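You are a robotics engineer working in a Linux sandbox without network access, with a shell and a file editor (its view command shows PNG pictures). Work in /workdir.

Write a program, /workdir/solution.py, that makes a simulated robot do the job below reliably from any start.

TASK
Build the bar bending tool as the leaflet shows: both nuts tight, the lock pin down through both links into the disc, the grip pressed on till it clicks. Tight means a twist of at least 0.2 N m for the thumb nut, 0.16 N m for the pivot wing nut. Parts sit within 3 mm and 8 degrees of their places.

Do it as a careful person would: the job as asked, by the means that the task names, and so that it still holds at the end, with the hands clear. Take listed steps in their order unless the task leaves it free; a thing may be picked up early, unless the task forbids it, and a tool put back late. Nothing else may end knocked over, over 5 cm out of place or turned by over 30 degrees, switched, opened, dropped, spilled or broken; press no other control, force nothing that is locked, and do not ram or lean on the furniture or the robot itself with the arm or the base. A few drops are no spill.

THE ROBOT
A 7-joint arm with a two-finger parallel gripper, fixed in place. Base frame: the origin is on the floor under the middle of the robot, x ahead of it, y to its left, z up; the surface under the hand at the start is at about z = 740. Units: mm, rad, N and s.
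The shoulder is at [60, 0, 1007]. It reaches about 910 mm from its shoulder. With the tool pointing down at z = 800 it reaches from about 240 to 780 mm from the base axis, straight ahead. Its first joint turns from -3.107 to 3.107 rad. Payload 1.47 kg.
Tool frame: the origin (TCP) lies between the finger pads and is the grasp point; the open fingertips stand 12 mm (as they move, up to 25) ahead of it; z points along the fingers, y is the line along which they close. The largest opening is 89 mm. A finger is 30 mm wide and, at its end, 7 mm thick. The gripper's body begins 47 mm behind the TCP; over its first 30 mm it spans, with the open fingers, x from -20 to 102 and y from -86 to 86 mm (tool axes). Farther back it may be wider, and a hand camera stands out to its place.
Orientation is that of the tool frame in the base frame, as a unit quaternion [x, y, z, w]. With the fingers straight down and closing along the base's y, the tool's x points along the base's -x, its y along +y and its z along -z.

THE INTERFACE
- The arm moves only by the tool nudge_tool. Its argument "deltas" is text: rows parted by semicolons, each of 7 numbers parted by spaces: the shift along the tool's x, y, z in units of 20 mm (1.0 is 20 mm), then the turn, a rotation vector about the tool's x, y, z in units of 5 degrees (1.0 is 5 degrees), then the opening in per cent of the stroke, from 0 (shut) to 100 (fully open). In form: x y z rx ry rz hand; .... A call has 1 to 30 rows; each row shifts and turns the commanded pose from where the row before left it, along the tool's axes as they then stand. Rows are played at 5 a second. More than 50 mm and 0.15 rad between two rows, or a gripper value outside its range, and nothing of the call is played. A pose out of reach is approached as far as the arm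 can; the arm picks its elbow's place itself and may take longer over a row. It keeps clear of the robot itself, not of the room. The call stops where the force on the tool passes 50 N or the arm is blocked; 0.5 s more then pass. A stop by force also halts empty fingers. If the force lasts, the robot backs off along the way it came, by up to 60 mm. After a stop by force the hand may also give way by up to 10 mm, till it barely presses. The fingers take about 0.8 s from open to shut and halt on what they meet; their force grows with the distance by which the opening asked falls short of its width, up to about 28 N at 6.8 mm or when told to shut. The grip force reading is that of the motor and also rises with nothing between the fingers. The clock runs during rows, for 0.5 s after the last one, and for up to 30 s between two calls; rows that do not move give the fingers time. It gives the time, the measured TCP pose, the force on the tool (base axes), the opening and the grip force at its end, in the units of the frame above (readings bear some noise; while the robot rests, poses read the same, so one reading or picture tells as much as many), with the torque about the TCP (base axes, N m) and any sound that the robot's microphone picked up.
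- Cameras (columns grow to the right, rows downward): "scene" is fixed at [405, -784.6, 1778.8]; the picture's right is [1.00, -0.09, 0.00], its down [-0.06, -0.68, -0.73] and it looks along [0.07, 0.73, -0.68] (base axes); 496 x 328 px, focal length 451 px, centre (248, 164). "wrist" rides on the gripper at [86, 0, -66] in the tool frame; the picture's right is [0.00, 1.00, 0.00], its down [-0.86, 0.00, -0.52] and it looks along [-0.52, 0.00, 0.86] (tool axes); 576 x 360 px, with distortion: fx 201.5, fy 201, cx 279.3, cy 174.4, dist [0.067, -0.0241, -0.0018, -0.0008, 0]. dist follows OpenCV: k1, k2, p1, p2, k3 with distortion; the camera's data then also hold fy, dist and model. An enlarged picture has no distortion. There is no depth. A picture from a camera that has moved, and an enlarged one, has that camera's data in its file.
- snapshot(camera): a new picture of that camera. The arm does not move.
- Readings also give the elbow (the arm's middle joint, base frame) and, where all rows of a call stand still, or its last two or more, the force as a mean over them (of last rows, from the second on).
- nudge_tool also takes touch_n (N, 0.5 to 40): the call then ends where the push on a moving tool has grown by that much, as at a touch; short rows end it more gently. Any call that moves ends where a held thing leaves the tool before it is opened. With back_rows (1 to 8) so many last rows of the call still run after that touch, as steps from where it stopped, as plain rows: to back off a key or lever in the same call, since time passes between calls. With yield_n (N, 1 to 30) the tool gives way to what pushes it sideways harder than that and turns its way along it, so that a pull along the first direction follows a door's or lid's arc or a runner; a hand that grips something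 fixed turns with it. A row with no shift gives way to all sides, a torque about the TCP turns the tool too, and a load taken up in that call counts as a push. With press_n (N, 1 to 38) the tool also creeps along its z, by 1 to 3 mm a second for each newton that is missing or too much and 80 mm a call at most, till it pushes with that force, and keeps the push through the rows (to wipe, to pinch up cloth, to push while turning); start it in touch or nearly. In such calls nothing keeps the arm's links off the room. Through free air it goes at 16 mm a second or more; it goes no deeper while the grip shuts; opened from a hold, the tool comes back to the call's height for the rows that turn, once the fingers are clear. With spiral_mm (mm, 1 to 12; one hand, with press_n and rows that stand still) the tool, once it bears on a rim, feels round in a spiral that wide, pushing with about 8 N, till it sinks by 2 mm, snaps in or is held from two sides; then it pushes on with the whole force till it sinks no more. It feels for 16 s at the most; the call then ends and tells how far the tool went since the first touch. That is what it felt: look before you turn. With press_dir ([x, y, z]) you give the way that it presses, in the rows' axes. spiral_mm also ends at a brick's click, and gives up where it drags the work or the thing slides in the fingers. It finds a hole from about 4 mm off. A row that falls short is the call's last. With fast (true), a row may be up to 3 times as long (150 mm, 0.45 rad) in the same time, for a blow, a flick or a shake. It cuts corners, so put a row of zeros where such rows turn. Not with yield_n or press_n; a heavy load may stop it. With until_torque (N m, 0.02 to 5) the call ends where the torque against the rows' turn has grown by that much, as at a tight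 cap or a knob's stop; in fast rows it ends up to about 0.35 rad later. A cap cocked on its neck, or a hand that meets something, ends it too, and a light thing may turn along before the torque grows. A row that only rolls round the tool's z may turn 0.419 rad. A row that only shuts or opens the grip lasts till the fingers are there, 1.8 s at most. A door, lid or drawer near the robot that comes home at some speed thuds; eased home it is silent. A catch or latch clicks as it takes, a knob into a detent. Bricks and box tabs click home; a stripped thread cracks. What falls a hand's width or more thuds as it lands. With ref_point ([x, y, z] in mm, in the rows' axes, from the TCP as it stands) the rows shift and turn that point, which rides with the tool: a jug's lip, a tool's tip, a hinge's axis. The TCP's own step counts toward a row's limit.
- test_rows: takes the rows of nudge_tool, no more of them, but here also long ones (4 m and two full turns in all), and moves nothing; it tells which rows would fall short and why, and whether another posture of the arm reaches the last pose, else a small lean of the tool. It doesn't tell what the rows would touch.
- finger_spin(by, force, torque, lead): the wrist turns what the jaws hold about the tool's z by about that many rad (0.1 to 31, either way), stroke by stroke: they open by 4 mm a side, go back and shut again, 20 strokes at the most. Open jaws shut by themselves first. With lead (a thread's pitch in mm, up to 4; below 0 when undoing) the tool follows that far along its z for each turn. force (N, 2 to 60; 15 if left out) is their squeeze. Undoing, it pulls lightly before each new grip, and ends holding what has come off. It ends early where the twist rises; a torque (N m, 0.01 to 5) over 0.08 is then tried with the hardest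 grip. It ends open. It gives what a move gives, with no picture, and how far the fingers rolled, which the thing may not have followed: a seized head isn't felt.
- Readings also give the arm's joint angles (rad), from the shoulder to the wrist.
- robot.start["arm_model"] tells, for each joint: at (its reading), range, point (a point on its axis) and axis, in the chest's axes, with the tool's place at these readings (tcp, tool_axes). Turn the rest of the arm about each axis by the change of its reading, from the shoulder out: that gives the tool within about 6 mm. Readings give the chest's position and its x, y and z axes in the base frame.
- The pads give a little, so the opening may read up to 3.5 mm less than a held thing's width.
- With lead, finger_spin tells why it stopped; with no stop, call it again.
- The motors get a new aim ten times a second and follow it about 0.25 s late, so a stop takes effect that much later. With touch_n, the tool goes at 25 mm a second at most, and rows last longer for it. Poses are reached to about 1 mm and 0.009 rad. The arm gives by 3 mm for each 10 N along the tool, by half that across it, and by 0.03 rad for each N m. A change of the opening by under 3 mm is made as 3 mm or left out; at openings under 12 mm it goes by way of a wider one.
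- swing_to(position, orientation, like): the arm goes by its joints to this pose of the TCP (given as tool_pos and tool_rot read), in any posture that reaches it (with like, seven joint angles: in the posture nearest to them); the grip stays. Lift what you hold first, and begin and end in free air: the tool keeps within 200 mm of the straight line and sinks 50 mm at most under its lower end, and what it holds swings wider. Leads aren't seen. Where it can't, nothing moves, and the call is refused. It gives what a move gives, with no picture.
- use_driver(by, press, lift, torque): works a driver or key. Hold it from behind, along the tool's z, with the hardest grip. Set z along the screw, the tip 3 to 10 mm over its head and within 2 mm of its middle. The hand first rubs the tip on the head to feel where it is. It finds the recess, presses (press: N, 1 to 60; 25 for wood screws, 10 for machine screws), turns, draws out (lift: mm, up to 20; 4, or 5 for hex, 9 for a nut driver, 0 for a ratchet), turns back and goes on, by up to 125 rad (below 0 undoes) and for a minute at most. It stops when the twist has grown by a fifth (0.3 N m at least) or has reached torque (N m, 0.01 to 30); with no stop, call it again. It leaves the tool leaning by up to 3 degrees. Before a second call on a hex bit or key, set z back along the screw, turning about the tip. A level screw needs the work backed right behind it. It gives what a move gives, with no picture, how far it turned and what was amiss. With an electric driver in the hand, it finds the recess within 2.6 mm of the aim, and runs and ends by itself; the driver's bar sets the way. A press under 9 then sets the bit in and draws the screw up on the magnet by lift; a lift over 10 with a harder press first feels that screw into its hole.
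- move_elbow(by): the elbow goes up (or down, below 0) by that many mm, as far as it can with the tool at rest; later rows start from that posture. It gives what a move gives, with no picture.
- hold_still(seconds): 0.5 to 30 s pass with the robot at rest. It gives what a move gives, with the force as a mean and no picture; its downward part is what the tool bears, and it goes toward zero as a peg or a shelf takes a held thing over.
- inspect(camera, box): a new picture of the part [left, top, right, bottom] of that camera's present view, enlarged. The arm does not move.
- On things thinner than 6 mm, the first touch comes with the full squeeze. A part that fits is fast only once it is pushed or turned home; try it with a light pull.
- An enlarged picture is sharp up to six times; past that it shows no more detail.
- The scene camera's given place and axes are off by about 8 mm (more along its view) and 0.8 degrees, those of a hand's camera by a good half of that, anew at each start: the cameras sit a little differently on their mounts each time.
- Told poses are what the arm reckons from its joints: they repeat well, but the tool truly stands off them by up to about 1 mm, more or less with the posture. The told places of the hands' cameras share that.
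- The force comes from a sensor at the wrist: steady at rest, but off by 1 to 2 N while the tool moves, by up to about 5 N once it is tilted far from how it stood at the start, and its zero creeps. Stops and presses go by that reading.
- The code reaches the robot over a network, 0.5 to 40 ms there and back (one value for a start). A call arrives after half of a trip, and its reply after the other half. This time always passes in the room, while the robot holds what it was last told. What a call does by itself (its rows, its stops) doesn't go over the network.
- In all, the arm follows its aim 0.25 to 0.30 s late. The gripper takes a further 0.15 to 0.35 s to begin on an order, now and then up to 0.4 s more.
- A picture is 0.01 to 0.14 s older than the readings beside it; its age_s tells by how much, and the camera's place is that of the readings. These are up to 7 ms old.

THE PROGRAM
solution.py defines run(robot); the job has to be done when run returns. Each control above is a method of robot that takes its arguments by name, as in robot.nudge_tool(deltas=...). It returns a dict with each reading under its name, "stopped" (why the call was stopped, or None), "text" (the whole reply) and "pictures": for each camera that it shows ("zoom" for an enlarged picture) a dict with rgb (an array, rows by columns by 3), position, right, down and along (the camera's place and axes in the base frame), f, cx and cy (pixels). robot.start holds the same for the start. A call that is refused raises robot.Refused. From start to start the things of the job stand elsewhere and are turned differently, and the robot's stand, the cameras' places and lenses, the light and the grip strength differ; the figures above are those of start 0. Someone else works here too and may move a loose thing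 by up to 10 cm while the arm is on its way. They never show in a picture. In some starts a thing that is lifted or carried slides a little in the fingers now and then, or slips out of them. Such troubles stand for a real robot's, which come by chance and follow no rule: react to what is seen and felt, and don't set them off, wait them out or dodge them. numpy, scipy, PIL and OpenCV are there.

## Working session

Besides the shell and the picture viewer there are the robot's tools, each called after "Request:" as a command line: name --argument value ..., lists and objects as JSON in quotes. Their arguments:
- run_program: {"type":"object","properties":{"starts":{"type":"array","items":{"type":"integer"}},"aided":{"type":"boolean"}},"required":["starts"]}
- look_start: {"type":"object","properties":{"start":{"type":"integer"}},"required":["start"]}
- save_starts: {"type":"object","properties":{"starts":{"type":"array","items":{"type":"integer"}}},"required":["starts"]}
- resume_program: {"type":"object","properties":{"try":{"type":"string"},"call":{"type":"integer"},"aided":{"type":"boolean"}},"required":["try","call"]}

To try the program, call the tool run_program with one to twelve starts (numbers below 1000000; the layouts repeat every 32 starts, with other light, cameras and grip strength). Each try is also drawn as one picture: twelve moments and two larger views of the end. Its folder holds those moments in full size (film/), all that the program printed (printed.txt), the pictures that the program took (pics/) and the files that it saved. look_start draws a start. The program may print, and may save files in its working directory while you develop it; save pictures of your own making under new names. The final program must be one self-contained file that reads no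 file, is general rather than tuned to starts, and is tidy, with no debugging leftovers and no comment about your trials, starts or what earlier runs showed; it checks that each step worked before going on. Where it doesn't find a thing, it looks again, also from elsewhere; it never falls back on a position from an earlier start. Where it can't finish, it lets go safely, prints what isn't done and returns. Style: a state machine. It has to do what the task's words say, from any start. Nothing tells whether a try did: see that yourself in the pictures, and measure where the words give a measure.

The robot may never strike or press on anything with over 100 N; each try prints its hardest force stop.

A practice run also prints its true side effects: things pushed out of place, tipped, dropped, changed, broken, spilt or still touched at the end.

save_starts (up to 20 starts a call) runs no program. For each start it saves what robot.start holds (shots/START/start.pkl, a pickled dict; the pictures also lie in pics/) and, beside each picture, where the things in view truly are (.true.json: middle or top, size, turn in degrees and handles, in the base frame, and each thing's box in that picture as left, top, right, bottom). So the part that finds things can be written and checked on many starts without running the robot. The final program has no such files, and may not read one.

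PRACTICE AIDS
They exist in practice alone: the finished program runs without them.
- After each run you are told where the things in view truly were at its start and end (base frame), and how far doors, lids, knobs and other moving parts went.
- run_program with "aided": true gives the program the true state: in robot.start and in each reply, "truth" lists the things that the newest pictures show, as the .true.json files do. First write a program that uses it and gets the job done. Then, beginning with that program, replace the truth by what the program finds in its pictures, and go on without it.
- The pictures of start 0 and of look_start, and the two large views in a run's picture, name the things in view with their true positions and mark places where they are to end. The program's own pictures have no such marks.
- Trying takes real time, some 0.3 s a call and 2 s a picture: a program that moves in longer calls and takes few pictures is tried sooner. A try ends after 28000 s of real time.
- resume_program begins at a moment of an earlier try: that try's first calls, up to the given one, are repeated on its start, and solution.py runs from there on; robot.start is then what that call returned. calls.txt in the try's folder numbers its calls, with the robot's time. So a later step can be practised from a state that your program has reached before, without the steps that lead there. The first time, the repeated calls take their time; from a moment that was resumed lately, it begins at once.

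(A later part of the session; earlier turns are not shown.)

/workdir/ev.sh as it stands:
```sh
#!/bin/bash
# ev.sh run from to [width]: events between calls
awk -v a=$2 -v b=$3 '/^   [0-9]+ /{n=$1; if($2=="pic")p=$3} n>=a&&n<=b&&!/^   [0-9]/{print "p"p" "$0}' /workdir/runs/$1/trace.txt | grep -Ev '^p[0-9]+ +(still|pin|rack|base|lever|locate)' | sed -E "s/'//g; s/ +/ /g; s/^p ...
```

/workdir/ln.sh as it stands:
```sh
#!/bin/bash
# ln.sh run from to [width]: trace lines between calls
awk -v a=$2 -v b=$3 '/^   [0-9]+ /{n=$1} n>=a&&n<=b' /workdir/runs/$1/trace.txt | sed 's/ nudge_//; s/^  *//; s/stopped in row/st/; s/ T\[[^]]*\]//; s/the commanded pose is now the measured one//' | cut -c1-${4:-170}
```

```bash
cd /workdir && cat src/p5_arm.py src/p7_plan.py
```

```text
# ---------------------------------------------------------------- clearance and paths

class Setback(Exception):
    """A step did not go as meant."""


class Room:
    """What stands in the way of the hand and of what it holds."""

    def __init__(self, things):
        self.things = list(things)
        self.middles = np.reshape([thing.middle for thing in self.things], (-1, 3))
        self.radii = np.array([thing.shape.radius for thing in self.things])
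        self.bodies = [Bodies([thing]) for thing in self.things]
        self.skeletons = [thing.skeleton for thing in self.things]
        self.tall = Bodies([thing for thing in self.things if thing.shape in (LEAFLET, WALL)])

    def gap(self, mover, enough=25.0):
        """The mover's distance from the nearest thing, counted up to 'enough'."""
        body, points, gap = Bodies([mover]), mover.skeleton, enough
        for k in np.flatnonzero(body.distance(self.middles) < self.radii + enough):
            skeleton = self.skeletons[k]
            near = ((points > skeleton.min(0) - gap) & (points < skeleton.max(0) + gap)).all(1)
            if near.any() or skeleton[:, 2].max() > points[:, 2].min() - gap:
                gap = min(self.bodies[k].distance(points[near]).min(initial=gap), body.distance(skeleton).min())
            if gap < 0:
                break
        return gap

    def hand_gap(self, pose, width, enough=25.0):
        _, wrist, forearm = posture(pose)
        if self.tall.distance(wrist - np.outer((0, 80, 160, 240), forearm)).min() < 80:
            return -1.0
        hand = Thing("hand", hand_shape(round(width)), pose)
        points, on_body = hand.skeleton, hand.shape.skeleton[:, 2] < -45
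        return min(self.gap(hand, enough), self.tall.distance(points).min() - 4, points[on_body, 2].min() - TABLE_Z - 4)

    def passable(self, poses, width, held=None, margin=10.0):
        return all(self.hand_gap(pose, width, margin) >= margin
                   and (held is None or self.gap(held.at(pose @ held.pose), margin) >= margin) for pose in poses)

    def route(self, start, end, width, held=None):
        """Tool poses from start to end: up, across as low and straight as is clear, and down."""
        def waypoint(pose, rise, pull):
            twist, tilt = twist_and_tilt(pose)
            spare = np.clip(norm((pose[:3, 3] - SHOULDER)[:2]) - 430, -pull, pull)
            rise = max(min(start[2, 3], end[2, 3]) + rise - pose[2, 3], 0)
            point = pose[:3, 3] + rise * Z - spare * level(azimuth(pose[:3, 3]))
            return [raised(pose, rise)] + [tool_pose(point, np.clip(twist, -2.1, 2.1), tilt * (1 - pull / 300))] * (pull > 0)

        detours = sorted(product((0, 20, 40, 70, 110, 180, 280), (0, 120, 300), (0, 120, 300)), key=lambda d: 3 * d[0] + d[1] + d[2])
        for margin, (rise, pull_start, pull_end) in product((10.0, 1.5), detours):
            corners = waypoint(start, rise, pull_start) + waypoint(end, rise, pull_end)[::-1]
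            across = np.array([pose for a, b in zip(corners, corners[1:]) for pose in glide(a, b, 10 + margin)])
            if posture(across, 1)[0][3:].all() and self.passable([*across[::-4], corners[0], *across], width, held, margin):
                corners = [start, *corners, end]
                return [pose for a, b in zip(corners, corners[1:]) if not np.allclose(a, b) for pose in (*glide(a, b), b)]
        raise Setback("there is no clear way for the hand")


def glide(start, end, stride=32.0):
    """Poses along a straight line, the wrist turning the way that its range allows."""
    (twist0, tilt0), (twist1, tilt1) = twist_and_tilt(start), twist_and_tilt(end)
    way, spin = end[:3, 3] - start[:3, 3], twist1 - twist0 + wrap(azimuth(end[:3, 3]) - azimuth(start[:3, 3]))
    count = int(max(norm(way) / stride, (abs(spin) + norm(tilt1 - tilt0)) / 0.13)) + 1
    upright = turn((twist0 + azimuth(start[:3, 3])) * Z) @ FLIP
    return [shift(start[:3, 3] + share * way) @ turn(tilt0 + share * (tilt1 - tilt0)) @ turn(share * spin * Z) @ upright
            for share in np.arange(1, count + 1) / count]


def line(start, end, stride, swing=0.1):
    """Poses along a straight line, turning the short way."""
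    way, rotvec = end[:3, 3] - start[:3, 3], rotvec_of(inverse(start) @ end)
    count = int(max(norm(way) / stride, norm(rotvec) / swing)) + 1
    return [shift(share * way) @ start @ turn(share * rotvec) for share in np.arange(1, count + 1) / count]


# ---------------------------------------------------------------- the arm and its camera

class Arm:
    """Keeps track of the commanded pose, as the robot takes only steps from it."""

    def __init__(self, robot):
        self.robot = robot
        self.lens = robot.start["pictures"]["wrist"]
        self.correction, self.clicked = np.eye(4), False
        self.note(robot.start)
        self.aim, self.opening = self.pose, self.width

    def note(self, reply):
        self.reply = reply
        self.pose = shift(reply["tool_pos"]) @ turn(Rotation.from_quat(reply["tool_rot"]).as_rotvec())
        self.force, self.torque = np.array(reply["contact_force"]), np.array(reply["ft_torque"])
        self.width, self.last_joint = reply["width"], reply["joint angles"][6]
        self.give = self.pose[:3, :3] @ (self.force @ self.pose[:3, :3] * (0.15, 0.15, 0.3))
        self.clicked |= any(sound in str(reply.get("heard")) for sound in ("click", "snap"))

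    def play(self, poses, **options):
        """Runs through the poses; gives the reason if the robot stopped on the way."""
        for first in range(0, len(poses), 30):
            path, rows = [self.aim, *poses[first:first + 30]], []
            for last, pose in zip(path, path[1:]):
                step = inverse(last) @ pose
                row = *step[:3, 3] / 20, *rotvec_of(step) / (5 * DEG), np.clip(100 * self.opening / FULL_OPENING, 0, 100)
                rows.append(" ".join(f"{number:.5f}" for number in row))
            self.note(self.robot.nudge_tool(deltas="; ".join(rows), **options))
            self.aim = path[-1]
            stopped = self.reply["stopped"] or "out of reach" * ("out of reach" in self.reply["text"])
            if stopped:
                passed = [pose for a, b in zip(path, path[1:]) for pose in line(a, b, 0.3, 0.005)]
                self.aim = min(passed, key=lambda pose: norm(((pose - self.pose) * (50, 50, 50, 1)).ravel()))
            self.reckon()
            if stopped:
                return stopped.split(";")[0]
        return None

    def reckon(self):
        """Draws the aim toward the measured pose: a little within the arm's play, and wholly beyond it."""
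        slip, skew = (self.pose - self.aim)[:3, 3] - self.give, rotvec_of(inverse(self.aim) @ self.pose)
        self.aim = shift(slip * np.where(abs(slip) > 1.7, 1, 0.2)) @ self.aim @ turn(skew * np.where(abs(skew) > 0.02, 1, 0.2))

    def move(self, pose, stride=20.0, rest=0, **options):
        return self.play(line(self.aim, pose, stride) + [pose] * rest, **options)

    def roll(self, angle, swing, sink=0.0, **options):
        shares = np.linspace(0, 1, int(abs(angle) / swing) + 2)[1:]
        return self.play([self.aim @ shift(share * sink * Z) @ turn(share * angle * Z) for share in shares], **options)

    def press(self, force, rows=4, way=np.zeros(3), **options):
        """Pushes straight down with that force, at rest or going along a level way."""
        self.play([shift(way * (k + 1) / rows) @ self.aim for k in range(rows)], press_n=force, press_dir=list(-self.aim[2, :3]), **options)
        self.aim = shift(-self.give) @ self.pose

    def lower(self, pose, touch, slow_at=()):
        """Sinks to the pose or to a touch of that force; slowly at the end and round the given heights."""
        height, poses = self.aim[2, 3] - pose[2, 3], []
        while height > 0:
            careful = height < 6 or any(-3 < pose[2, 3] + height - z < 6 for z in slow_at)
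            height = max(height - (1.2 if careful else 3.5), 0)
            poses.append(raised(pose, height))
        return self.play(poses, touch_n=touch)

    def wait(self, rows=2):
        self.play([self.aim] * rows)

    def set_opening(self, width):
        self.opening = width
        self.wait(1)

    def rise(self, height):
        """Goes straight up; gives the reason if something holds the hand back."""
        return self.move(raised(self.aim, height), 10, rest=1)

    def keep_elbow_up(self):
        if abs(np.sin(self.reply["joint angles"][1]) * np.sin(self.reply["joint angles"][2])) > 0.35:
            self.note(self.robot.move_elbow(by=150))
            self.aim = self.pose

    def travel(self, pose, room, held=None):
        self.keep_elbow_up()
        stopped = self.play(room.route(self.aim, pose, max(self.width, self.opening), held) + [pose])
        self.keep_elbow_up()
        if not stopped and norm(self.pose[:3, 3] - pose[:3, 3]) > 3:
            stopped = self.move(pose, 5, rest=1)
        if stopped or norm(self.pose[:3, 3] - pose[:3, 3]) > 8:
            raise Setback(f"the hand did not get to its place ({stopped or 'out of reach'})")

    def picture(self, box=None):
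        rows, columns = self.lens["rgb"].shape[:2]
        reply = self.robot.inspect(camera="wrist", box=box or [0, 0, columns, rows])
        fingers = Thing("fingers", hand_shape(round(self.width), False), self.pose)
        return View(reply["pictures"]["zoom"], self.correction, [fingers])

    def look_at(self, points, margin=8.0):
        """A picture enlarged on the points, with that many mm round them."""
        local = apply(inverse(self.pose @ CAMERA_MOUNT @ self.correction), np.reshape(points, (-1, 3)))
        flat = np.concatenate([local[:, :2] - margin, local[:, :2] + margin]) / np.tile(np.maximum(local[:, 2:], 20), (2, 1))
        square = np.minimum((flat ** 2).sum(1, keepdims=True), 2)
        bent = flat * (1 + self.lens["dist"][0] * square + self.lens["dist"][1] * square ** 2)
        full = np.array(self.lens["rgb"].shape[1::-1])
        pixels = np.clip(bent * self.lens["f"] + (self.lens["cx"], self.lens["cy"]), 0, full)
        size = full * max((np.ptp(pixels, axis=0) / full).max(), 1 / 6)
        corner = np.clip((pixels.min(0) + pixels.max(0) - size) / 2, 0, full - size)
        return self.picture([int(number) for number in (*corner, *corner + size)])

    def go_and_see(self, point, room, distance, slant=np.zeros(3)):
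        """Brings the camera over the point, as nearly along Z + slant as reach and room allow; False if they do not."""
        outward, options, self.opening = level(azimuth(point)), [], 0
        twist_now = twist_and_tilt(self.aim)[0]
        for twist, lean, sight in product(np.arange(-120, 121, 30) * DEG, (0, 0.25, 0.5), (0.1, 0.25, 0.45)):
            pose = tool_pose(point, twist, lean * np.cross(outward, Z))
            back = pose[:3, :3] @ (np.sin(sight), 0, -np.cos(sight))
            pose[:3, 3] += distance * back - pose[:3, :3] @ CAMERA_MOUNT[:3, 3]
            options.append((norm(back - unit(Z + slant)) + 0.08 * abs(twist - twist_now) + 1.2 * abs(sight - max(0.25, min(norm(slant), 0.45))), pose))
        for _, pose in sorted(options, key=lambda option: option[0]):
            if pose[2, 3] > TABLE_Z + 110 and posture(pose)[0] and room.hand_gap(pose, self.opening) >= 20:
                self.travel(pose, room)
                return True
        return False


# ---------------------------------------------------------------- choosing a grasp

HOVER, LOOSE_RELEASE = 45.0, 7.0
SPARE_TO_TAKE, SPARE_TO_LET_GO = 10.0, 6.0


@dataclass
class Plan:
    """The part as it lies and as it is to be put down, and the tool's pose in the part's frame."""
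    part: Thing
    goal: np.ndarray
    grasp: np.ndarray
    width: float
    cost: float


def alike_poses(kind, pose):
    spins = [UPRIGHT] if kind.folds else [turn(angle * DEG * Z) for angle in range(0, 360, 15)]
    return np.array([pose @ twin @ spin for twin in kind.twins for spin in spins])


def resting_poses(kind, rest, spot):
    folds = 1 if abs(rest[2, 2]) < 0.99 else kind.folds or 12
    return [shift(spot) @ turn(angle * DEG * Z) @ rest for angle in range(0, 360 // folds, 30)]


@lru_cache(maxsize=None)
def grasps(kind, centred):
    """Tool poses in the part's frame, each with its width and cost; 'centred' keeps those along the part's axis."""
    found = []
    for hold, pitch, aside in product(kind.holds, range(0, 360, 15), (0, -6, 6, -11, 11)):
        if centred and (pitch or aside or hold.cost):
            continue
        fingers = apply(turn(pitch * DEG * hold.across), X if hold.across[2] else -Z)
        middle = frame(hold.points.mean(0), hold.across, fingers) @ shift(aside, 0, 0)
        x, _, z = apply(inverse(middle), hold.points).T
        extent = np.ptp(hold.points[:, 1 if hold.across[2] else 2])
        for tip in np.arange(-extent / 2, max(extent, 14), np.clip(min(extent, hold.width) / 8, 0.75, 2.5)):
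            touching = (abs(x) < 14) & (z < tip - 1.5) & (z > tip - 36)
            if touching.any() and np.ptp(hold.points[touching, 1 if hold.across[2] else 2]) >= np.clip(0.3 * extent, 3, 0.4 * hold.width):
                cost = hold.cost + (x[touching].mean() / 10) ** 2 + abs(aside) / 20 + 4 * max(0.8 - touching.mean(), 0)
                cost += 0.02 * abs(tip - z.max() - 3)
                found.append((middle @ shift(0, 0, tip - fingertip(hold.width)), hold.width, cost))
    return found


def strain(tools, width, skew=0.0):
    """How awkward tool poses are; infinite where the arm cannot take them or hover over them.

    The jaws stay level, but for 'skew' rad."""
    tilt = np.arccos(np.clip(-tools[:, 2, 2], -1, 1))
    outward = (tools[:, :3, 0] * unit((tools[:, :3, 3] - SHOULDER) * (1, 1, 0))).sum(1)
    lowest = tools[:, 2, 3] + fingertip(width) * tools[:, 2, 2] - abs(tools[:, 2, :2]) @ (15, width / 2 + 12)
    usable = (tilt < 62 * DEG) & (abs(tools[:, 2, 1]) < 0.11 + skew) & (lowest > TABLE_Z + 0.5)
    if usable.any():
        usable[usable] = posture(np.array([tools[usable], raised(tools[usable], HOVER + 15)]))[0].all(0)
    return np.where(usable, 4 * tilt + 3 * abs(tools[:, 2, 1]) + 0.25 * (1 - outward) ** 2, np.inf)


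def roomiest(tools, strains, room, width, limit):
    """The cost and index of the best tool pose, counting its clearance as well."""
    best = limit, None
    for k in np.argsort(strains):
        if strains[k] >= best[0]:
            break
        gap = room.hand_gap(raised(tools[k], 4), width, 10)
        cost = strains[k] + 10 / max(gap, 0.1) - 1
        if gap > 1.5 and cost < best[0] and room.hand_gap(tools[k], width, 1) > 0.3:
            best = cost, k
    return best


def plan_transfer(part, goals, room, centred=False, limit=14.0):
    """The easiest way to take the part and put it down in one of the goal poses, or None."""
    kind, options, plan = KINDS[part.name], [], None
    starts, ends = alike_poses(kind, part.pose), np.concatenate([alike_poses(kind, goal) for goal in goals])
    skew = np.arccos(min(abs(part.pose[2, :3]).max(), 1))
    for grasp, width, cost in grasps(kind, centred):
        taking = strain(starts @ grasp, width, skew)
        if taking.min() < np.inf:
            putting = strain(ends @ grasp, width)
            options.append((cost + taking.min() + putting.min(), cost, grasp, width, taking, putting))
    itself = Room([part.at(UPRIGHT)])
    for least, cost, grasp, width, taking, putting in sorted(options, key=lambda option: option[0]):
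        if least >= limit - 0.3:
            break
        if itself.gap(Thing("hand", hand_shape(round(width + SPARE_TO_TAKE)), grasp), 4) < 3:
            continue
        first, start = roomiest(starts @ grasp, taking, room, width + SPARE_TO_TAKE, limit - cost - putting.min())
        if start is not None:
            second, end = roomiest(ends @ grasp, putting, room, width + SPARE_TO_LET_GO, limit - cost - first)
            if end is not None:
                limit = cost + first + second
                plan = Plan(part.at(starts[start]), ends[end], grasp, width, limit)
    return plan


def plan_detour(part, seat, room, spots, centred):
    """A transfer to a free spot from where the part can be taken to its seat; failing that, the one that rights it most."""
    kind = KINDS[part.name]
    if not plan_transfer(part, [pose for rest in kind.rests for pose in resting_poses(kind, rest, spots[0])[::3]], room, limit=16):
        return None
    for rest, spot in product(kind.rests, spots):
        stages = resting_poses(kind, rest, spot)
        if plan_transfer(part, stages, room):
            onward = [plan_transfer(part.at(stage), [seat], room, centred) for stage in stages]
            costs = np.array([plan.cost if plan else np.inf for plan in onward])
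            stages = [stage for stage, cost in zip(stages, costs) if cost < costs.min() + 1]
            plan = stages and plan_transfer(part, stages, room)
            if plan:
                return plan
    for rest, tips in product(sorted(kind.rests, key=lambda rest: -rest[2, 2]), ([0 * X], [X, -X, Y, -Y])):
        plan = plan_transfer(part, [raised(stage @ about(kind.shape.middle, 0.45 * tip), LOOSE_RELEASE) for spot in spots
                                    for stage in resting_poses(kind, rest, spot) for tip in tips], room)
        if plan:
            return plan
    return None


def plan_set_down(held, width, room, spots):
    """The pose in which a part is most easily put down, held as it is."""
    kind = KINDS[held.name]
    goals = np.concatenate([alike_poses(kind, pose) for rest, spot in product(kind.rests, spots[:2])
                            for pose in resting_poses(kind, rest, spot)])
    tools = goals @ inverse(held.pose)
    best = roomiest(tools, strain(raised(tools, 10), width, 0.1), room, width + SPARE_TO_LET_GO, np.inf)[1]
    if best is None:
        raise Setback(f"there is no place to put the {held.name} down")
    return goals[best]


def plan_drag(part, room):
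    """Tool poses between which the shut fingers, pressed on a part that cannot be grasped, draw it clear; or None."""
    hand, itself, options = Thing("hand", hand_shape(0), UPRIGHT), Room([part]), []
    spot, lifted = apply(part.pose, KINDS[part.name].holds[0].points.mean(0)), part.at(raised(part.pose, 3))
    outward, tightest = level(azimuth(spot)), min(room.gap(lifted), 3) - 1
    for lean, twist in product((0, 0.3, 0.5, 0.6, 0.65, 0.7, 0.75), (np.pi / 2, -np.pi / 2, 0)):
        over = tool_pose(spot, twist, lean * np.cross(outward, Z))
        points = hand.at(over).skeleton
        over = shift(spot - points[points[:, 2] < points[:, 2].min() + 1].mean(0)) @ over
        while itself.gap(hand.at(over)) < 0:
            over = raised(over, 1)
        for way in (level(azimuth(spot) + angle * DEG) for angle in range(0, 360, 30)):
            starts = [(behind, shift(-behind * way) @ over) for behind in (5, 2, -1, -4)]
            starts = [(behind, start) for behind, start in starts if posture(np.array([start, raised(start, HOVER)]))[0].all()]
            for behind, start in starts[:1]:
                pulls = (shift(length * way) for length in range(0, 81, 8))
                free = list(takewhile(lambda pull: room.gap(lifted.at(pull @ lifted.pose), 3) > tightest
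                                      and room.hand_gap(pull @ start, 0, 3) > 2, pulls))
                if len(free) > 2:
                    end = lifted.at(free[-1] @ lifted.pose)
                    worth = room.gap(end) + len(free) - max(abs(norm((end.middle - SHOULDER)[:2]) - 500), 150) / 2
                    options.append((worth + behind - 5 * lean + 8 * abs(twist), start, free[-1] @ start))
    return max(options, key=lambda option: option[0])[1:] if options else None
```

```bash
cd /workdir && sed -i 's/(still|pin|rack|base|lever|locate)/(still|pin|rack|base|lever|locate|audit)/' ev.sh && ./ev.sh 027_start16 395 425 140; echo; grep -n "DRAG\|== .* 15 \|== .* 8 " runs/026_start16/trace.txt | head -20; echo; ./ev.sh 027_start7 555 590 140
```

```text
p146 in hand 0.62 [0.22 0.23 0.16] [-0.03 0.1 -0.01];INSERT@399;p147 insert True [ 0.33 -0.27 23.16];p147 insert True [ 0.63 -0.37 22.26];p147 spiral [-0.47 0.83 -1.64];CHECK@404;p148 check 0.72 [-0.79 -0.87 -0.29] -0.65;p150 check 0.80 [-0.14 0.11 0.4 ] -0.00
CHOOSE@409;p151 seen [ 842 -355 744] [lever link/1/0 0.77, lever link/1/0 0.48, lever handle/1/0 0.19, lever handle/1/0 0.18];p151 second 0.77;p151 plan False;DRAG@411;p151 !! DRAG the hand cannot get at the lever link
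RECOVER@411;REVIEW@412
CHOOSE@414;p153 seen [ 842 -355 744] [lever link/1/0 0.75, lever link/1/0 0.46, lever handle/1/0 0.19, lever handle/1/0 0.18];p153 second 0.75;p153 plan False;DRAG@416;p153 !! DRAG the hand cannot get at the lever link
RECOVER@416;REVIEW@417
CHOOSE@419;p155 seen [ 842 -355 744] [lever link/1/0 0.76, lever link/1/0 0.47, lever handle/1/0 0.19, lever handle/1/0 0.18];p155 second 0.76;p155 plan False;DRAG@421;p155 !! DRAG the hand cannot get at the lever link
RECOVER@421;REVIEW@422
CHOOSE@424;

462:== CHOOSE 8 lever link @270
468:== TAKE 8 lever link @272
477:== ALIGN 8 lever link @278
485:== INSERT 8 lever link @283
491:== CHECK 8 lever link @287
748:== CHOOSE 15 lever link @397
754:== DRAG 15 lever link @399
761:== SEARCH 15 lever link @404
766:== CHOOSE 15 lever link @407
772:== TAKE 15 lever link @409
781:== ALIGN 15 lever link @415
792:== INSERT 15 lever link @420
797:== CHECK 15 lever link @423
949:== DRAG 18 lock pin @519
974:== DRAG 18 lock pin @529
1002:== DRAG 18 lock pin @540
1031:== DRAG 18 lock pin @551
1056:== DRAG 18 lock pin @561

p206 hover 0.79 [-0.46 0.9 0 ];p207 in hand 0.89 [-0.39 0.06 0.74] [ 0.02 0.08 -0 ];ALIGN@559;p208 in hand 0.83 [-0.3 0.28 0.11] [-0.03 -0.19 -0 ];INSERT@565;p209 insert False [0.12 0.01 0.04];CHECK@568;p210 check 0.85 [-0.41 0.05 -0.85] -0.00
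CHOOSE@569;p211 seen [691 317 751] [wing nut/1/0 0.67, wing nut/1/0 0.67, wing nut/1/0 0.49, wing nut/1/0 0.42];p211 second 0.67;p211 plan False 2.61 [ 6 0 26] [ 0 0 -1.];TAKE@572;p211 !! TAKE there is no clear way for the hand
RECOVER@572;REVIEW@573
CHOOSE@575;p213 seen [691 317 751] [wing nut/1/0 0.68, wing nut/1/0 0.68, wing nut/1/0 0.50, wing nut/1/0 0.42];p213 second 0.68;p213 plan False 2.55 [-6 0 26] [ 0 0 -1.];TAKE@577;p213 !! TAKE there is no clear way for the hand
RECOVER@577;REVIEW@578
CHOOSE@580;p215 seen [691 317 751] [wing nut/1/0 0.68, wing nut/1/0 0.68, wing nut/1/0 0.51, wing nut/1/0 0.42];p215 second 0.68;p215 plan False 2.55 [ 6 0 26] [ 0 0 -1.];TAKE@583;p215 !! TAKE there is no clear way for the hand
RECOVER@583;REVIEW@584
CHOOSE@586;p217 seen [691 317 751] [wing nut/1/0 0.68, wing nut/1/0 0.68, wing nut/1/0 0.50, wing nut/1/0 0.42];p217 second 0.68;p217 plan False 2.56 [ 6 0 26] [ 0 0 -1.];TAKE@589;p217 !! TAKE there is no clear way for the hand
RECOVER@589;REVIEW@590;
```

View /workdir/runs/027_start16/film.png

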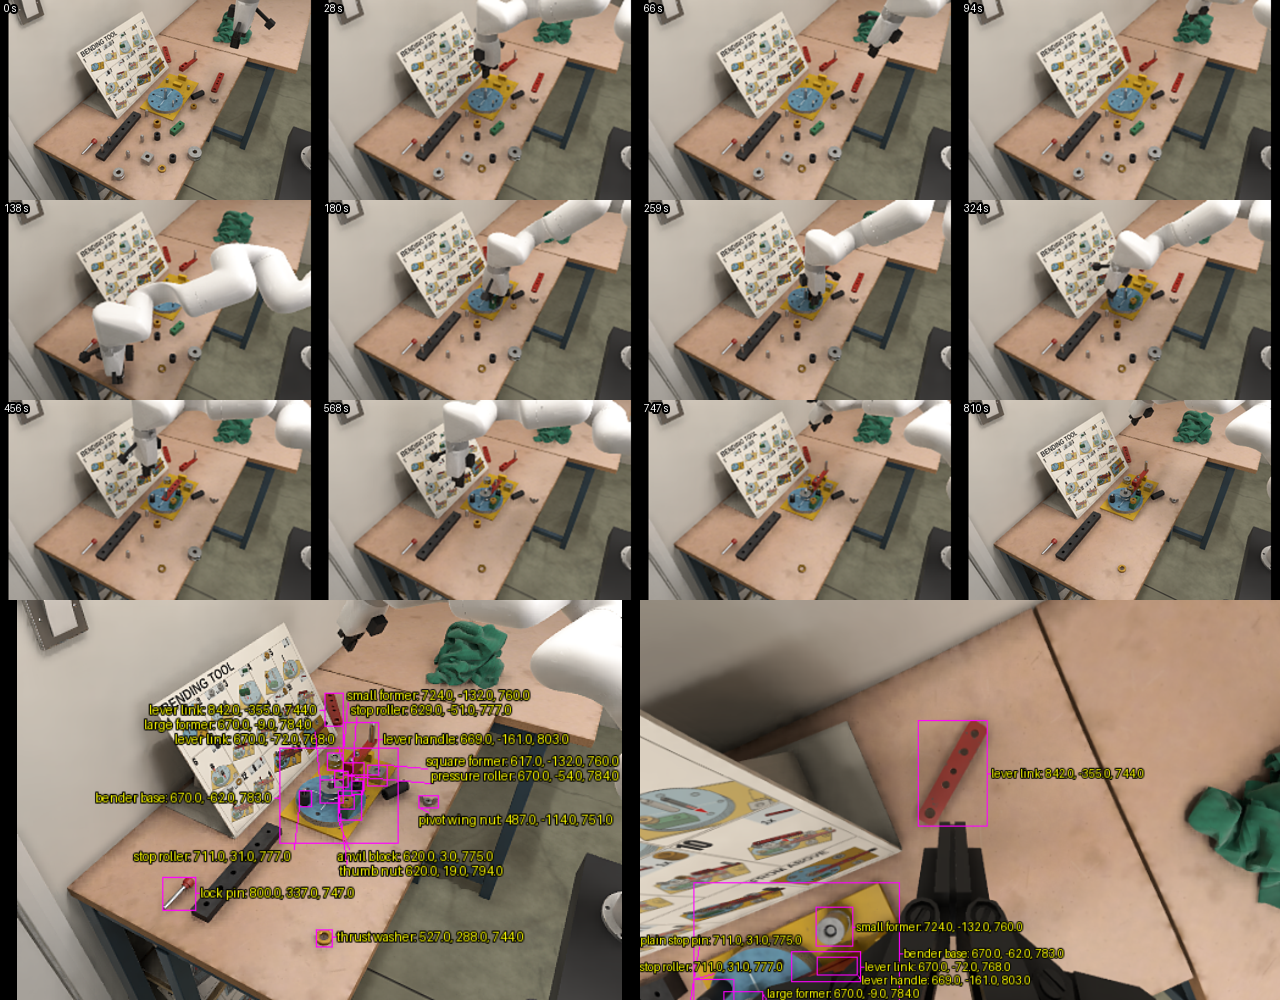

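View /workdir/runs/027_start7/film.png

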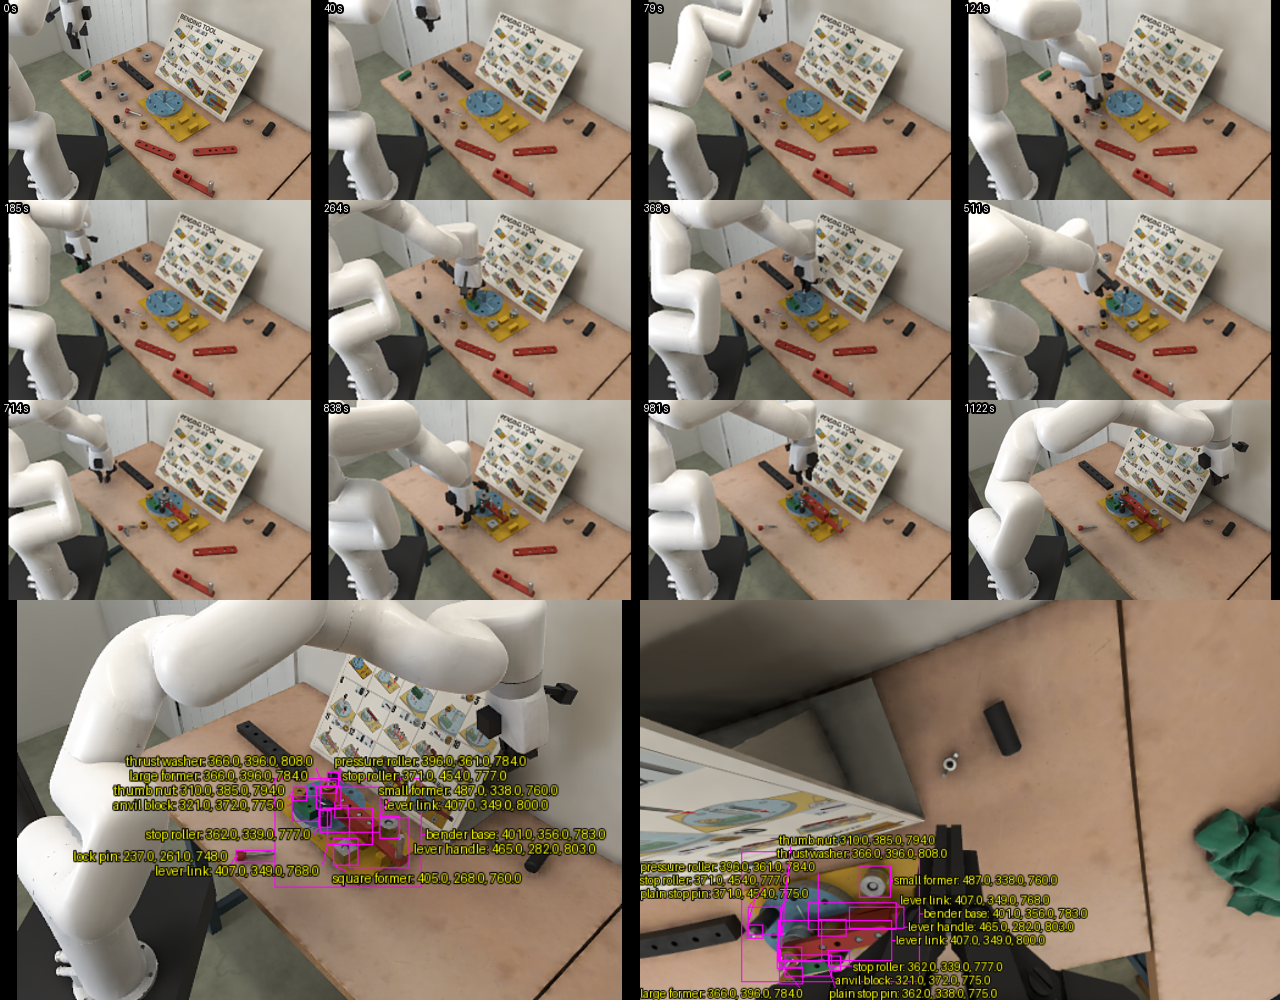

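```bash
cd /workdir && cat dev/off.py dev/ed.py; cat src/p1_geom.py
```

```text
"""offline helpers"""
import pickle, glob, sys, json, numpy as np, cv2, time
sys.path.insert(0,'/workdir/dev')
from util import sheet
for f in sorted(glob.glob('/workdir/src/p*.py')): exec(compile(open(f).read(),f,'exec'),globals())
np.set_printoptions(precision=2,suppress=True,linewidth=200)
def dbg(*a): print(*[f'{x:.2f}' if isinstance(x,(float,np.floating)) else x for x in a])
def loadrun(run):
    d=glob.glob(f'/workdir/runs/{run}')[0]
    start,log=pickle.load(open(d+'/log.pkl','rb'))
    pics=[None]; last=start
    files=sorted([f for f in glob.glob(d+'/pics/*.png') if not f.split('/')[-1].startswith('000_')],key=lambda f:int(f.split('/')[-1].split('_')[0]))
    files=files[len(files)-sum(len(r['pictures']) for _,_,r in log if not isinstance(r,str)):]
    for i,(name,k,r) in enumerate(log):
        if isinstance(r,str): continue
        if 'tool_pos' in r: last=r
        for cam,p in r['pictures'].items():
            p=dict(p); p['file']=files[len(pics)-1]; p['last']=last; p['call']=i+1; p['truth']=r.get('truth'); p['camera']=k.get('camera')
            pics.append(p)
    return start,log,pics
def rgb(p): return cv2.imread(p['file'])[...,::-1].copy()
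def toolpose(r): return shift(r['tool_pos'])@turn(Rotation.from_quat(r['tool_rot']).as_rotvec())
def view(p,corr=np.eye(4)):
    r=p['last']
    v=View({**p,'rgb':rgb(p)},corr,[Thing('fingers',hand_shape(round(r['width']),False),toolpose(r))]); v.tool=toolpose(r)
    return v
def overlay(v,things,others=(),up=1,im=None,col=(0,255,0)):
    im=cv2.resize(v.rgb,None,fx=up,fy=up,interpolation=cv2.INTER_CUBIC) if im is None else im
    for t in things:
        tr=Trace(v,t,[o for o in others if o is not t])
        for u in tr.pixels(t.pose)*up:
            x,y=int(u[0]),int(u[1])
            if 0<=x<im.shape[1] and 0<=y<im.shape[0]: im[y,x]=col
    return im
PAL={'red':(255,0,0),'brass':(255,200,0),'green':(0,200,0),'blue':(0,80,255),'black':(0,0,0),'steel':(255,255,255)}
def paint(v):
    m=colour_masks(v); im=v.rgb.copy()
    for k,c in PAL.items(): im[m[k]]=c
    return im
def loadworld(run):
    things,corr=pickle.load(open(f'/workdir/runs/{run}/world.pkl','rb'))
    shapes={**{k:v.shape for k,v in KINDS.items()},'base':BASE,'rack':RACK,'leaflet':LEAFLET,'wall':WALL}
    return [Thing(n,shapes[n],p,s) for n,p,s in things],corr
def loadstate(run,call):
    src=open('/workdir/dev/tail.py').read(); g=globals(); exec(src[src.index('_SH='):src.index('def dbg')],g)
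    st=pickle.load(open(f'/workdir/runs/{run}/states.pkl','rb')); saved=st[max(k for k in st if k<=call)]
    job=Job.__new__(Job); job.arm=Arm.__new__(Arm); job.bench=Bench(job.arm)
    for o,d in zip((job,job.arm,job.bench),saved):
        for k,v in d.items():
            if v: setattr(o,k,g['_unplain'](v))
    if hasattr(job.bench,'built'): job.bench.done=list(STEPS[:job.bench.built])
    return job
def sub(f,a,b,n=1):
    s=open('/workdir/src/'+f).read(); assert a in s,(f,a); open('/workdir/src/'+f,'w').write(s.replace(a,b) if n==0 else s.replace(a,b,n))
def cut(f,a,b,new):
    s=open('/workdir/src/'+f).read(); i=s.index(a); j=s.index(b,i) if b else len(s); open('/workdir/src/'+f,'w').write(s[:i]+new+s[j:])
"""Builds the bar bending tool of the leaflet. Lengths are in mm, angles in rad, poses are 4 x 4 matrices."""
from dataclasses import dataclass, replace
from enum import Enum, auto
from functools import cached_property, lru_cache
from itertools import combinations, product, takewhile

import cv2
import numpy as np
from scipy.spatial.transform import Rotation

DEG = np.pi / 180
TABLE_Z = 740.0
SHOULDER = np.array([60.0, 0.0, 1007.0])
X, Y, Z = np.eye(3)


# ---------------------------------------------------------------- poses

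def shift(x, y=None, z=None):
    pose = np.eye(4)
    pose[:3, 3] = x if y is None else (x, y, z)
    return pose


def turn(rotvec):
    pose = np.eye(4)
    pose[:3, :3] = cv2.Rodrigues(np.asarray(rotvec, float))[0]
    return pose


def frame(origin, y_axis, z_axis):
    pose = shift(origin)
    pose[:3, :3] = np.column_stack([np.cross(y_axis, z_axis), y_axis, z_axis])
    return pose


def inverse(pose):
    back = np.eye(4)
    back[:3, :3] = pose[:3, :3].T
    back[:3, 3] = -pose[:3, 3] @ pose[:3, :3]
    return back


def apply(pose, points):
    return np.asarray(points, float) @ pose[:3, :3].T + pose[:3, 3]


def about(point, rotvec):
    return shift(point) @ turn(rotvec) @ shift(-np.asarray(point))


def raised(pose, height):
    return shift(0, 0, height) @ pose


def rotvec_of(pose):
    return Rotation.from_matrix(pose[:3, :3]).as_rotvec()


def norm(vectors):
    return np.linalg.norm(vectors, axis=-1)


def unit(vectors):
    return vectors / np.maximum(norm(vectors), 1e-9)[..., None]


def heading(vector):
    return np.arctan2(vector[1], vector[0])


def level(angle):
    return np.array([np.cos(angle), np.sin(angle), 0.0])


def wrap(angle, period=2 * np.pi):
    return (angle + period / 2) % period - period / 2


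# ---------------------------------------------------------------- solids

@dataclass(eq=False)
class Prism:
    """A box with rounded upright edges (a cylinder if fully rounded); without a colour it is a bore."""
    place: np.ndarray
    half: np.ndarray
    corner: float
    colour: str = None
    bevel: tuple = (0.0, 0.0)

    def ring(self, spacing):
        """Points round the cross-section, and their outward normals."""
        core = self.half[:2] - self.corner
        points, normals = [], []
        for k, signs in enumerate(((1, 1), (-1, 1), (-1, -1), (1, -1))):
            centre = np.r_[core * signs, 0.0]
            count = max(int(self.corner * np.pi / 2 / spacing + 0.37), 4 if self.corner > 2.9 else 0)
            for i in range(count):
                normals.append(level((k + (i + 0.5) / count) * np.pi / 2))
                points.append(centre + self.corner * normals[-1])
            length = 2 * core[k % 2]
            count = int(length / spacing + 0.77)
            for i in range(count):
                normals.append(level((k + 1) * np.pi / 2))
                points.append(centre + self.corner * normals[-1] + level((k + 2) * np.pi / 2) * length * (i + 0.5) / count)
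        return np.array(points), np.array(normals)

    @cached_property
    def hull(self):
        ring = self.ring(max(4.0, self.half.max() / 20))[0]
        ring = np.r_[ring, [self.half * (x, y, 0) for x in (-1, 1) for y in (-1, 1)]] if not self.corner else ring
        return apply(self.place, np.r_[ring - self.half * Z, ring + self.half * Z])

    def rims(self, spacing):
        """Rows of point, tangent and the normals of the two faces that meet there."""
        points, out = self.ring(spacing)
        along = np.cross(Z, out)
        out = out if self.colour else -out
        rows = []
        for side, bevel in zip((-1, 1), self.bevel):
            if bevel is None:
                continue
            end = np.tile(side * Z, (len(points), 1))
            rim = points + end * self.half[2]
            wall = out if self.colour else end
            slope = unit(wall + end)
            if bevel:
                rows.append(np.stack([rim - end * bevel, along, wall, slope], 1))
            rows.append(np.stack([rim - out * bevel, along, slope if bevel else wall, end], 1))
        rows = np.concatenate(rows) @ self.place[:3, :3].T
        rows[:, 0] += self.place[:3, 3]
        return rows

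    def uprights(self, directions, spacing):
        """Points on the upright lines that lie farthest out in the given level directions."""
        low, high = (side * (self.half[2] - (bevel or 0)) for side, bevel in zip((-1, 1), self.bevel))
        count = int((high - low) / spacing + 0.77)
        heights = low + (high - low) * (np.arange(count) + 0.5) / max(count, 1)
        feet = np.sign(directions) * np.r_[self.half[:2] - self.corner, 0] + self.corner * directions
        return apply(self.place, (feet[:, None] + heights[:, None] * Z).reshape(-1, 3))

    def flanks(self, eye, spacing):
        """Points on the two upright lines that bound the prism as seen from the eye."""
        eye = apply(inverse(self.place), eye)
        spread = np.arccos(min(1.0, self.corner / max(norm(eye[:2]), 1e-6)))
        sides = [level(heading(eye) + side * spread) for side in (-1, 1) if spread > 0.5]
        return self.uprights(np.reshape(sides, (-1, 3)), spacing)


def block(colour, length, width, z0, z1, x=0.0, y=0.0, corner=0.0, bevel=(0.0, 0.0), on=np.eye(4)):
    return Prism(on @ shift(x, y, (z0 + z1) / 2), np.array([length, width, z1 - z0]) / 2, corner, colour, bevel)


def rod(colour, diameter, z0, z1, x=0.0, y=0.0, bevel=(0.0, 0.0)):
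    return block(colour, diameter, diameter, z0, z1, x, y, diameter / 2, bevel)


def bore(diameter, z0, z1, x=0.0, y=0.0, bevel=(0.0, 0.0)):
    return rod(None, diameter, z0, z1, x, y, bevel)


class Shape:
    """Solids, each followed by its bores."""

    def __init__(self, *prisms, spacing=2.5):
        self.prisms = prisms
        self.solids = [prism for prism in prisms if prism.colour]
        self.spacing = spacing

    @cached_property
    def rims(self):
        return [prism.rims(self.spacing) for prism in self.prisms]

    @cached_property
    def skeleton(self):
        """Points along the edges of the solids, for clearance tests."""
        diagonals = np.array([level((k + 0.5) * np.pi / 2) for k in range(4)])
        points = []
        for prism in self.solids:
            spacing = max(3.5, prism.half.max() / 6)
            points += [prism.rims(spacing)[:, 0], prism.uprights(diagonals, spacing)]
        return np.concatenate(points)

    @cached_property
    def middle(self):
        return (self.skeleton.min(0) + self.skeleton.max(0)) / 2

    @cached_property
    def radius(self):
        return norm(self.skeleton - self.middle).max()


@dataclass(eq=False)
class Thing:
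    """A shape in its place. One that was seen has a score, its blob, views and rivals: what else it might be."""
    name: str
    shape: Shape
    pose: np.ndarray
    score: float = 0.0
    blob: object = None
    views: tuple = ()
    rivals: tuple = ()

    @property
    def middle(self):
        return apply(self.pose, self.shape.middle)

    @property
    def skeleton(self):
        return apply(self.pose, self.shape.skeleton)

    def at(self, pose):
        return Thing(self.name, self.shape, pose, self.score)


class Bodies:
    """The solids of several things, for distance and line-of-sight tests."""

    def __init__(self, things):
        solids = [(thing.pose @ prism.place, prism) for thing in things for prism in thing.shape.solids]
        places = np.reshape([place for place, _ in solids], (-1, 4, 4))
        self.axes, self.centres = np.linalg.inv(places[:, :3, :3]).transpose(0, 2, 1), places[:, None, :3, 3]
        self.half = np.reshape([prism.half for _, prism in solids], (-1, 1, 3))
        self.corner = np.reshape([prism.corner for _, prism in solids], (-1, 1))

    def distance(self, points):
        """Signed distance of each point from the nearest solid."""
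        over = np.abs((points - self.centres) @ self.axes) - self.half
        x, y, z = over[..., 0] + self.corner, over[..., 1] + self.corner, over[..., 2]
        side = np.hypot(np.maximum(x, 0), np.maximum(y, 0)) + np.minimum(np.maximum(x, y), 0) - self.corner
        whole = np.hypot(np.maximum(side, 0), np.maximum(z, 0)) + np.minimum(np.maximum(side, z), 0)
        return whole.min(0, initial=1e3)

    def crossed(self, points, eye, grow=0.0):
        """For each solid and point: does the line from the point to the eye pass through the solid?"""
        start, way = (points - self.centres) @ self.axes, (eye - points) @ self.axes + 1e-9
        near, far = (-self.half - grow - start) / way, (self.half + grow - start) / way
        enter, leave = np.minimum(near, far).max(-1), np.maximum(near, far).min(-1)
        radius = norm(self.half[..., :2] - self.corner[..., None]) + self.corner + grow * np.where(self.corner, 1, 1.5)
        a, b = (way[..., :2] ** 2).sum(-1), (start * way)[..., :2].sum(-1)
        square = b * b - a * ((start[..., :2] ** 2).sum(-1) - radius ** 2)
        root = np.sqrt(np.maximum(square, 0))
        enter, leave = np.maximum(enter, (-b - root) / a), np.minimum(leave, (root - b) / a)
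        return (square > 0) & (np.maximum(enter, 0) < np.minimum(leave, 1))


def contour(thing, eye, others=()):
    """Points and tangents, in the thing's frame, of those of its edges that the eye sees."""
    shape, local_eye = thing.shape, apply(inverse(thing.pose), eye)
    points, tangents, owners, owner = [], [], [], -1
    for prism, rims in zip(shape.prisms, shape.rims):
        owner += bool(prism.colour)
        sight = unit(local_eye - rims[:, 0])
        facing = rims[(rims[:, 2:] * sight[:, None]).sum(-1).max(1) > 0.02]
        flanks = prism.flanks(local_eye, shape.spacing) if prism.colour else np.zeros((0, 3))
        points += [facing[:, 0], flanks]
        tangents += [facing[:, 1], np.tile(prism.place[:3, 2], (len(flanks), 1))]
        owners += [owner] * (len(facing) + len(flanks))
    points, tangents = np.concatenate(points), np.concatenate(tangents)
    placed = apply(thing.pose, points)
    foreign = np.arange(len(shape.solids))[:, None] != np.array(owners)
    hidden = (Bodies([thing]).crossed(placed, eye, -0.1) & foreign).any(0)
    hidden |= Bodies(others).crossed(placed + 1.5 * unit(eye - placed), eye, 0.3).any(0)
    return points[~hidden], tangents[~hidden]


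def share_unhidden(thing, eye, others):
    return len(contour(thing, eye, others)[0]) / len(contour(thing, eye)[0])
```

```bash
cd /workdir && cat src/p2_models.py | sed -n '/^# -.*robot\|^def hand_shape\|^CAMERA_MOUNT/,$p' | head -110
```

```text
# ---------------------------------------------------------------- the robot's own shape and reach

FULL_OPENING = 88.7
CAMERA_MOUNT = frame((86.3, 0, -66.3), unit(np.array([-0.856, 0, -0.517])), unit(np.array([-0.517, 0, 0.856])))


def fingertip(width):
    """How far the fingertips stand ahead of the TCP at this opening."""
    return np.sqrt(55 ** 2 - (width / 2 - 8.9) ** 2) - 30.0


@lru_cache(maxsize=None)
def hand_shape(width, whole=True):
    tip, inner, prisms = fingertip(width), width / 2, []
    for side in (UPRIGHT, turn(np.pi * Z)):
        prisms += [block("black", 30, 7, tip - 17, tip, y=inner + 3.5, on=side),
                   block("black", 30, 12, tip - 42, tip - 17, y=inner + 6, on=side),
                   block("black", 33, 15, tip - 54, tip - 41, y=inner + 8.5, on=side),
                   block("black", 30, 48, -9, 6, y=24, on=side @ shift(0, inner + 10, tip - 48) @ turn(-40 * DEG * X))]
    if whole:
        prisms += [block("white", 66, 108, -150, -47, corner=12), block("black", 22, max(132, width + 84), -90, -50),
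                   block("black", 30, 38, -120, -68, -45), block("black", 40, 44, -102, -55, 89),
                   block("black", 60, 16, -140, -80, 60), rod("white", 96, -300, -150)]
    return Shape(*prisms)


def azimuth(point):
    return heading(np.asarray(point) - SHOULDER)


def tool_pose(point, twist=0.0, tilt=np.zeros(3)):
    """Fingers down, the camera turned by 'twist' from the side away from the robot, and then tilted."""
    return shift(point) @ turn(tilt) @ turn((azimuth(point) + twist) * Z) @ FLIP


def twist_and_tilt(pose):
    axis = np.cross(-Z, pose[:3, 2])
    tilt = unit(axis) * np.arctan2(norm(axis), -pose[2, 2])
    return wrap(heading((turn(-tilt) @ pose)[:3, 0]) - azimuth(pose[:3, 3])), tilt


def posture(poses, leeway=0.0):
    """For tool poses, with the elbow up: is each within easy reach, where is the wrist, how lies the forearm.

    A leeway of 1 lets them come nearer to the arm's limits."""
    point, finger = poses[..., :3, 3] - SHOULDER, poses[..., :3, 2]
    forearm = unit(point * (1, 1, 0))
    for _ in range(6):
        offset = unit(forearm - finger * (forearm * finger).sum(-1, keepdims=True))
        wrist = point - 247 * finger - 76 * offset
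        span = np.maximum(norm(wrist), 1.0)
        pitch = np.arcsin(wrist[..., 2] / span) - 0.2225 - np.arccos(
            np.clip((351.2 ** 2 + span ** 2 - 297.7 ** 2) / (702.4 * span), -1, 1))
        forearm = unit(wrist * (1, 1, 0)) * np.cos(pitch)[..., None] + np.sin(pitch)[..., None] * Z
    bend, roll = (forearm * offset).sum(-1), (offset * poses[..., :3, 0]).sum(-1)
    droop, ahead = (finger * unit(forearm * forearm[..., 2:] - Z)).sum(-1), (wrist * unit(point * (1, 1, 0))).sum(-1)
    easy = (span < 640 + 4 * leeway) & (ahead > 108 - 8 * leeway) & (bend > 0.33 - 0.08 * leeway)
    easy &= (droop > -(0.3 + 0.3 * leeway) * bend) & (roll > np.cos((np.where(ahead > 230 - 15 * leeway, 155, 122) + 6 * leeway) * DEG))
    return easy, wrist + SHOULDER, forearm
```

```bash
cd /workdir && diff <(cat tmp/src_024/p2_models.py) src/p2_models.py; ./ln.sh 026_start16 397 406 200
```

```text
78,81c78,81
< def grip_shape(length, width):
<     """The grip's cross-section flattens between the fingers."""
<     return Shape(block("black", length, width, 0, 52, corner=width / 2), bore(14.6, 0, 52, bevel=(1.2, None)),
<                  block("black", length, width, 52, 62, corner=width / 2, bevel=(None, 2.6)))
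---
> def grip_shape(width):
>     """The grip's cross-section flattens to the width between the fingers."""
>     prisms = rod("black", 25.7, 0, 52, bevel=(0.6, 0)), bore(14.6, 0, 52, bevel=(1.2, None)), rod("black", 25.7, 52, 62, bevel=(None, 2.6))
>     return Shape(*(replace(prism, place=np.diag([1, min(width / 26, 1), 1, 1]) @ prism.place) for prism in prisms))
98c98
<                  "brass", round_hold(26, (6, 17)), (UPRIGHT, FLIP, ON_END), flips=False)
---
>                  "brass", round_hold(26, (6, 17)), (UPRIGHT, FLIP, ON_END, turn(43.5 * DEG * Y)), flips=False)
118c118
<                 "steel", flat_hold(17.6, Y, (0, 0, 6), (1, 11)) + flat_hold(40, X, (0, 0, 16), (4, 5), 1),
---
>                 "steel", flat_hold(17.6, Y, (0, 0, 6), (1, 11)) + flat_hold(44, X, (0, 0, 17), (4, 5), 1),
124c124
< GRIP = Kind("grip", grip_shape(26, 26), "black", round_hold(26, (26, 59)) + flat_hold(62, Z, (0, 0, 31), (18, 18), 1),
---
> GRIP = Kind("grip", grip_shape(26), "black", round_hold(26, (26, 59)) + flat_hold(62, Z, (0, 0, 31), (18, 18), 1),
167a168
> HANDLE_PIVOT = (110, 0, 0)
212,213c213,216
< def posture(poses):
<     """For tool poses, with the elbow up: is each within easy reach, where is the wrist, how lies the forearm."""
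---
> def posture(poses, leeway=0.0):
>     """For tool poses, with the elbow up: is each within easy reach, where is the wrist, how lies the forearm.
> 
>     A leeway of 1 lets them come nearer to the arm's limits."""
224,225c227,229
<     ahead = (wrist * unit(point * (1, 1, 0))).sum(-1)
<     easy = (span < 640) & (ahead > 105) & (bend > 0.25) & (roll > np.cos(np.where(ahead > 220, 160, 125) * DEG))
---
>     droop, ahead = (finger * unit(forearm * forearm[..., 2:] - Z)).sum(-1), (wrist * unit(point * (1, 1, 0))).sum(-1)
>     easy = (span < 640 + 4 * leeway) & (ahead > 108 - 8 * leeway) & (bend > 0.33 - 0.08 * leeway)
>     easy &= (droop > -(0.3 + 0.3 * leeway) * bend) & (roll > np.cos((np.where(ahead > 230 - 15 * leeway, 155, 122) + 6 * leeway) * DEG))
397 pic 147
base 0.53 [ 0.13 -0.09] 0.01
lever 0.00 0.55 0.40 [427, 589]
== CHOOSE 15 lever link @397
398 t630.3 n15  p[789.9,-332.8,893.4] F[0.3,0.3,0.3] w0.0/23.2 j7 0.012 
399 pic 148
seen [ 842. -355.  744.] ['lever link/1/0 0.76', 'lever link/1/0 0.47', 'lever handle/1/0 0.19', 'lever handle/1/0 0.18']
second 0.76
plan False
== DRAG 15 lever link @399
400 t637.5 n17  p[834.7,-356.8,815.0] F[0.1,0.4,-0.7] w0.0/22.9 j7 1.356 
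401 pic 149
hover 0.80 [0.3  0.17 0.  ]
402 t641.5 n16 {touch_n: 4} p[835.7,-356.7,769.0] F[-0.3,0.7,0.9] w0.0/22.7 j7 1.37 st 16 TOUCH
403 t646.0 n20 {press_n: 9} p[766.4,-324.7,768.7] F[0.9,0.2,9.2] w0.0/22.3 j7 1.14 
404 t647.7 n6  p[764.0,-323.9,803.8] F[0.2,0.4,-0.5] w0.0/23.0 j7 1.162 
== SEARCH 15 lever link @404
405 t652.3 n20  p[707.8,-292.6,1038.6] F[0.3,0.4,0.4] w0.0/22.5 j7 0.0 
406 pic 150
```

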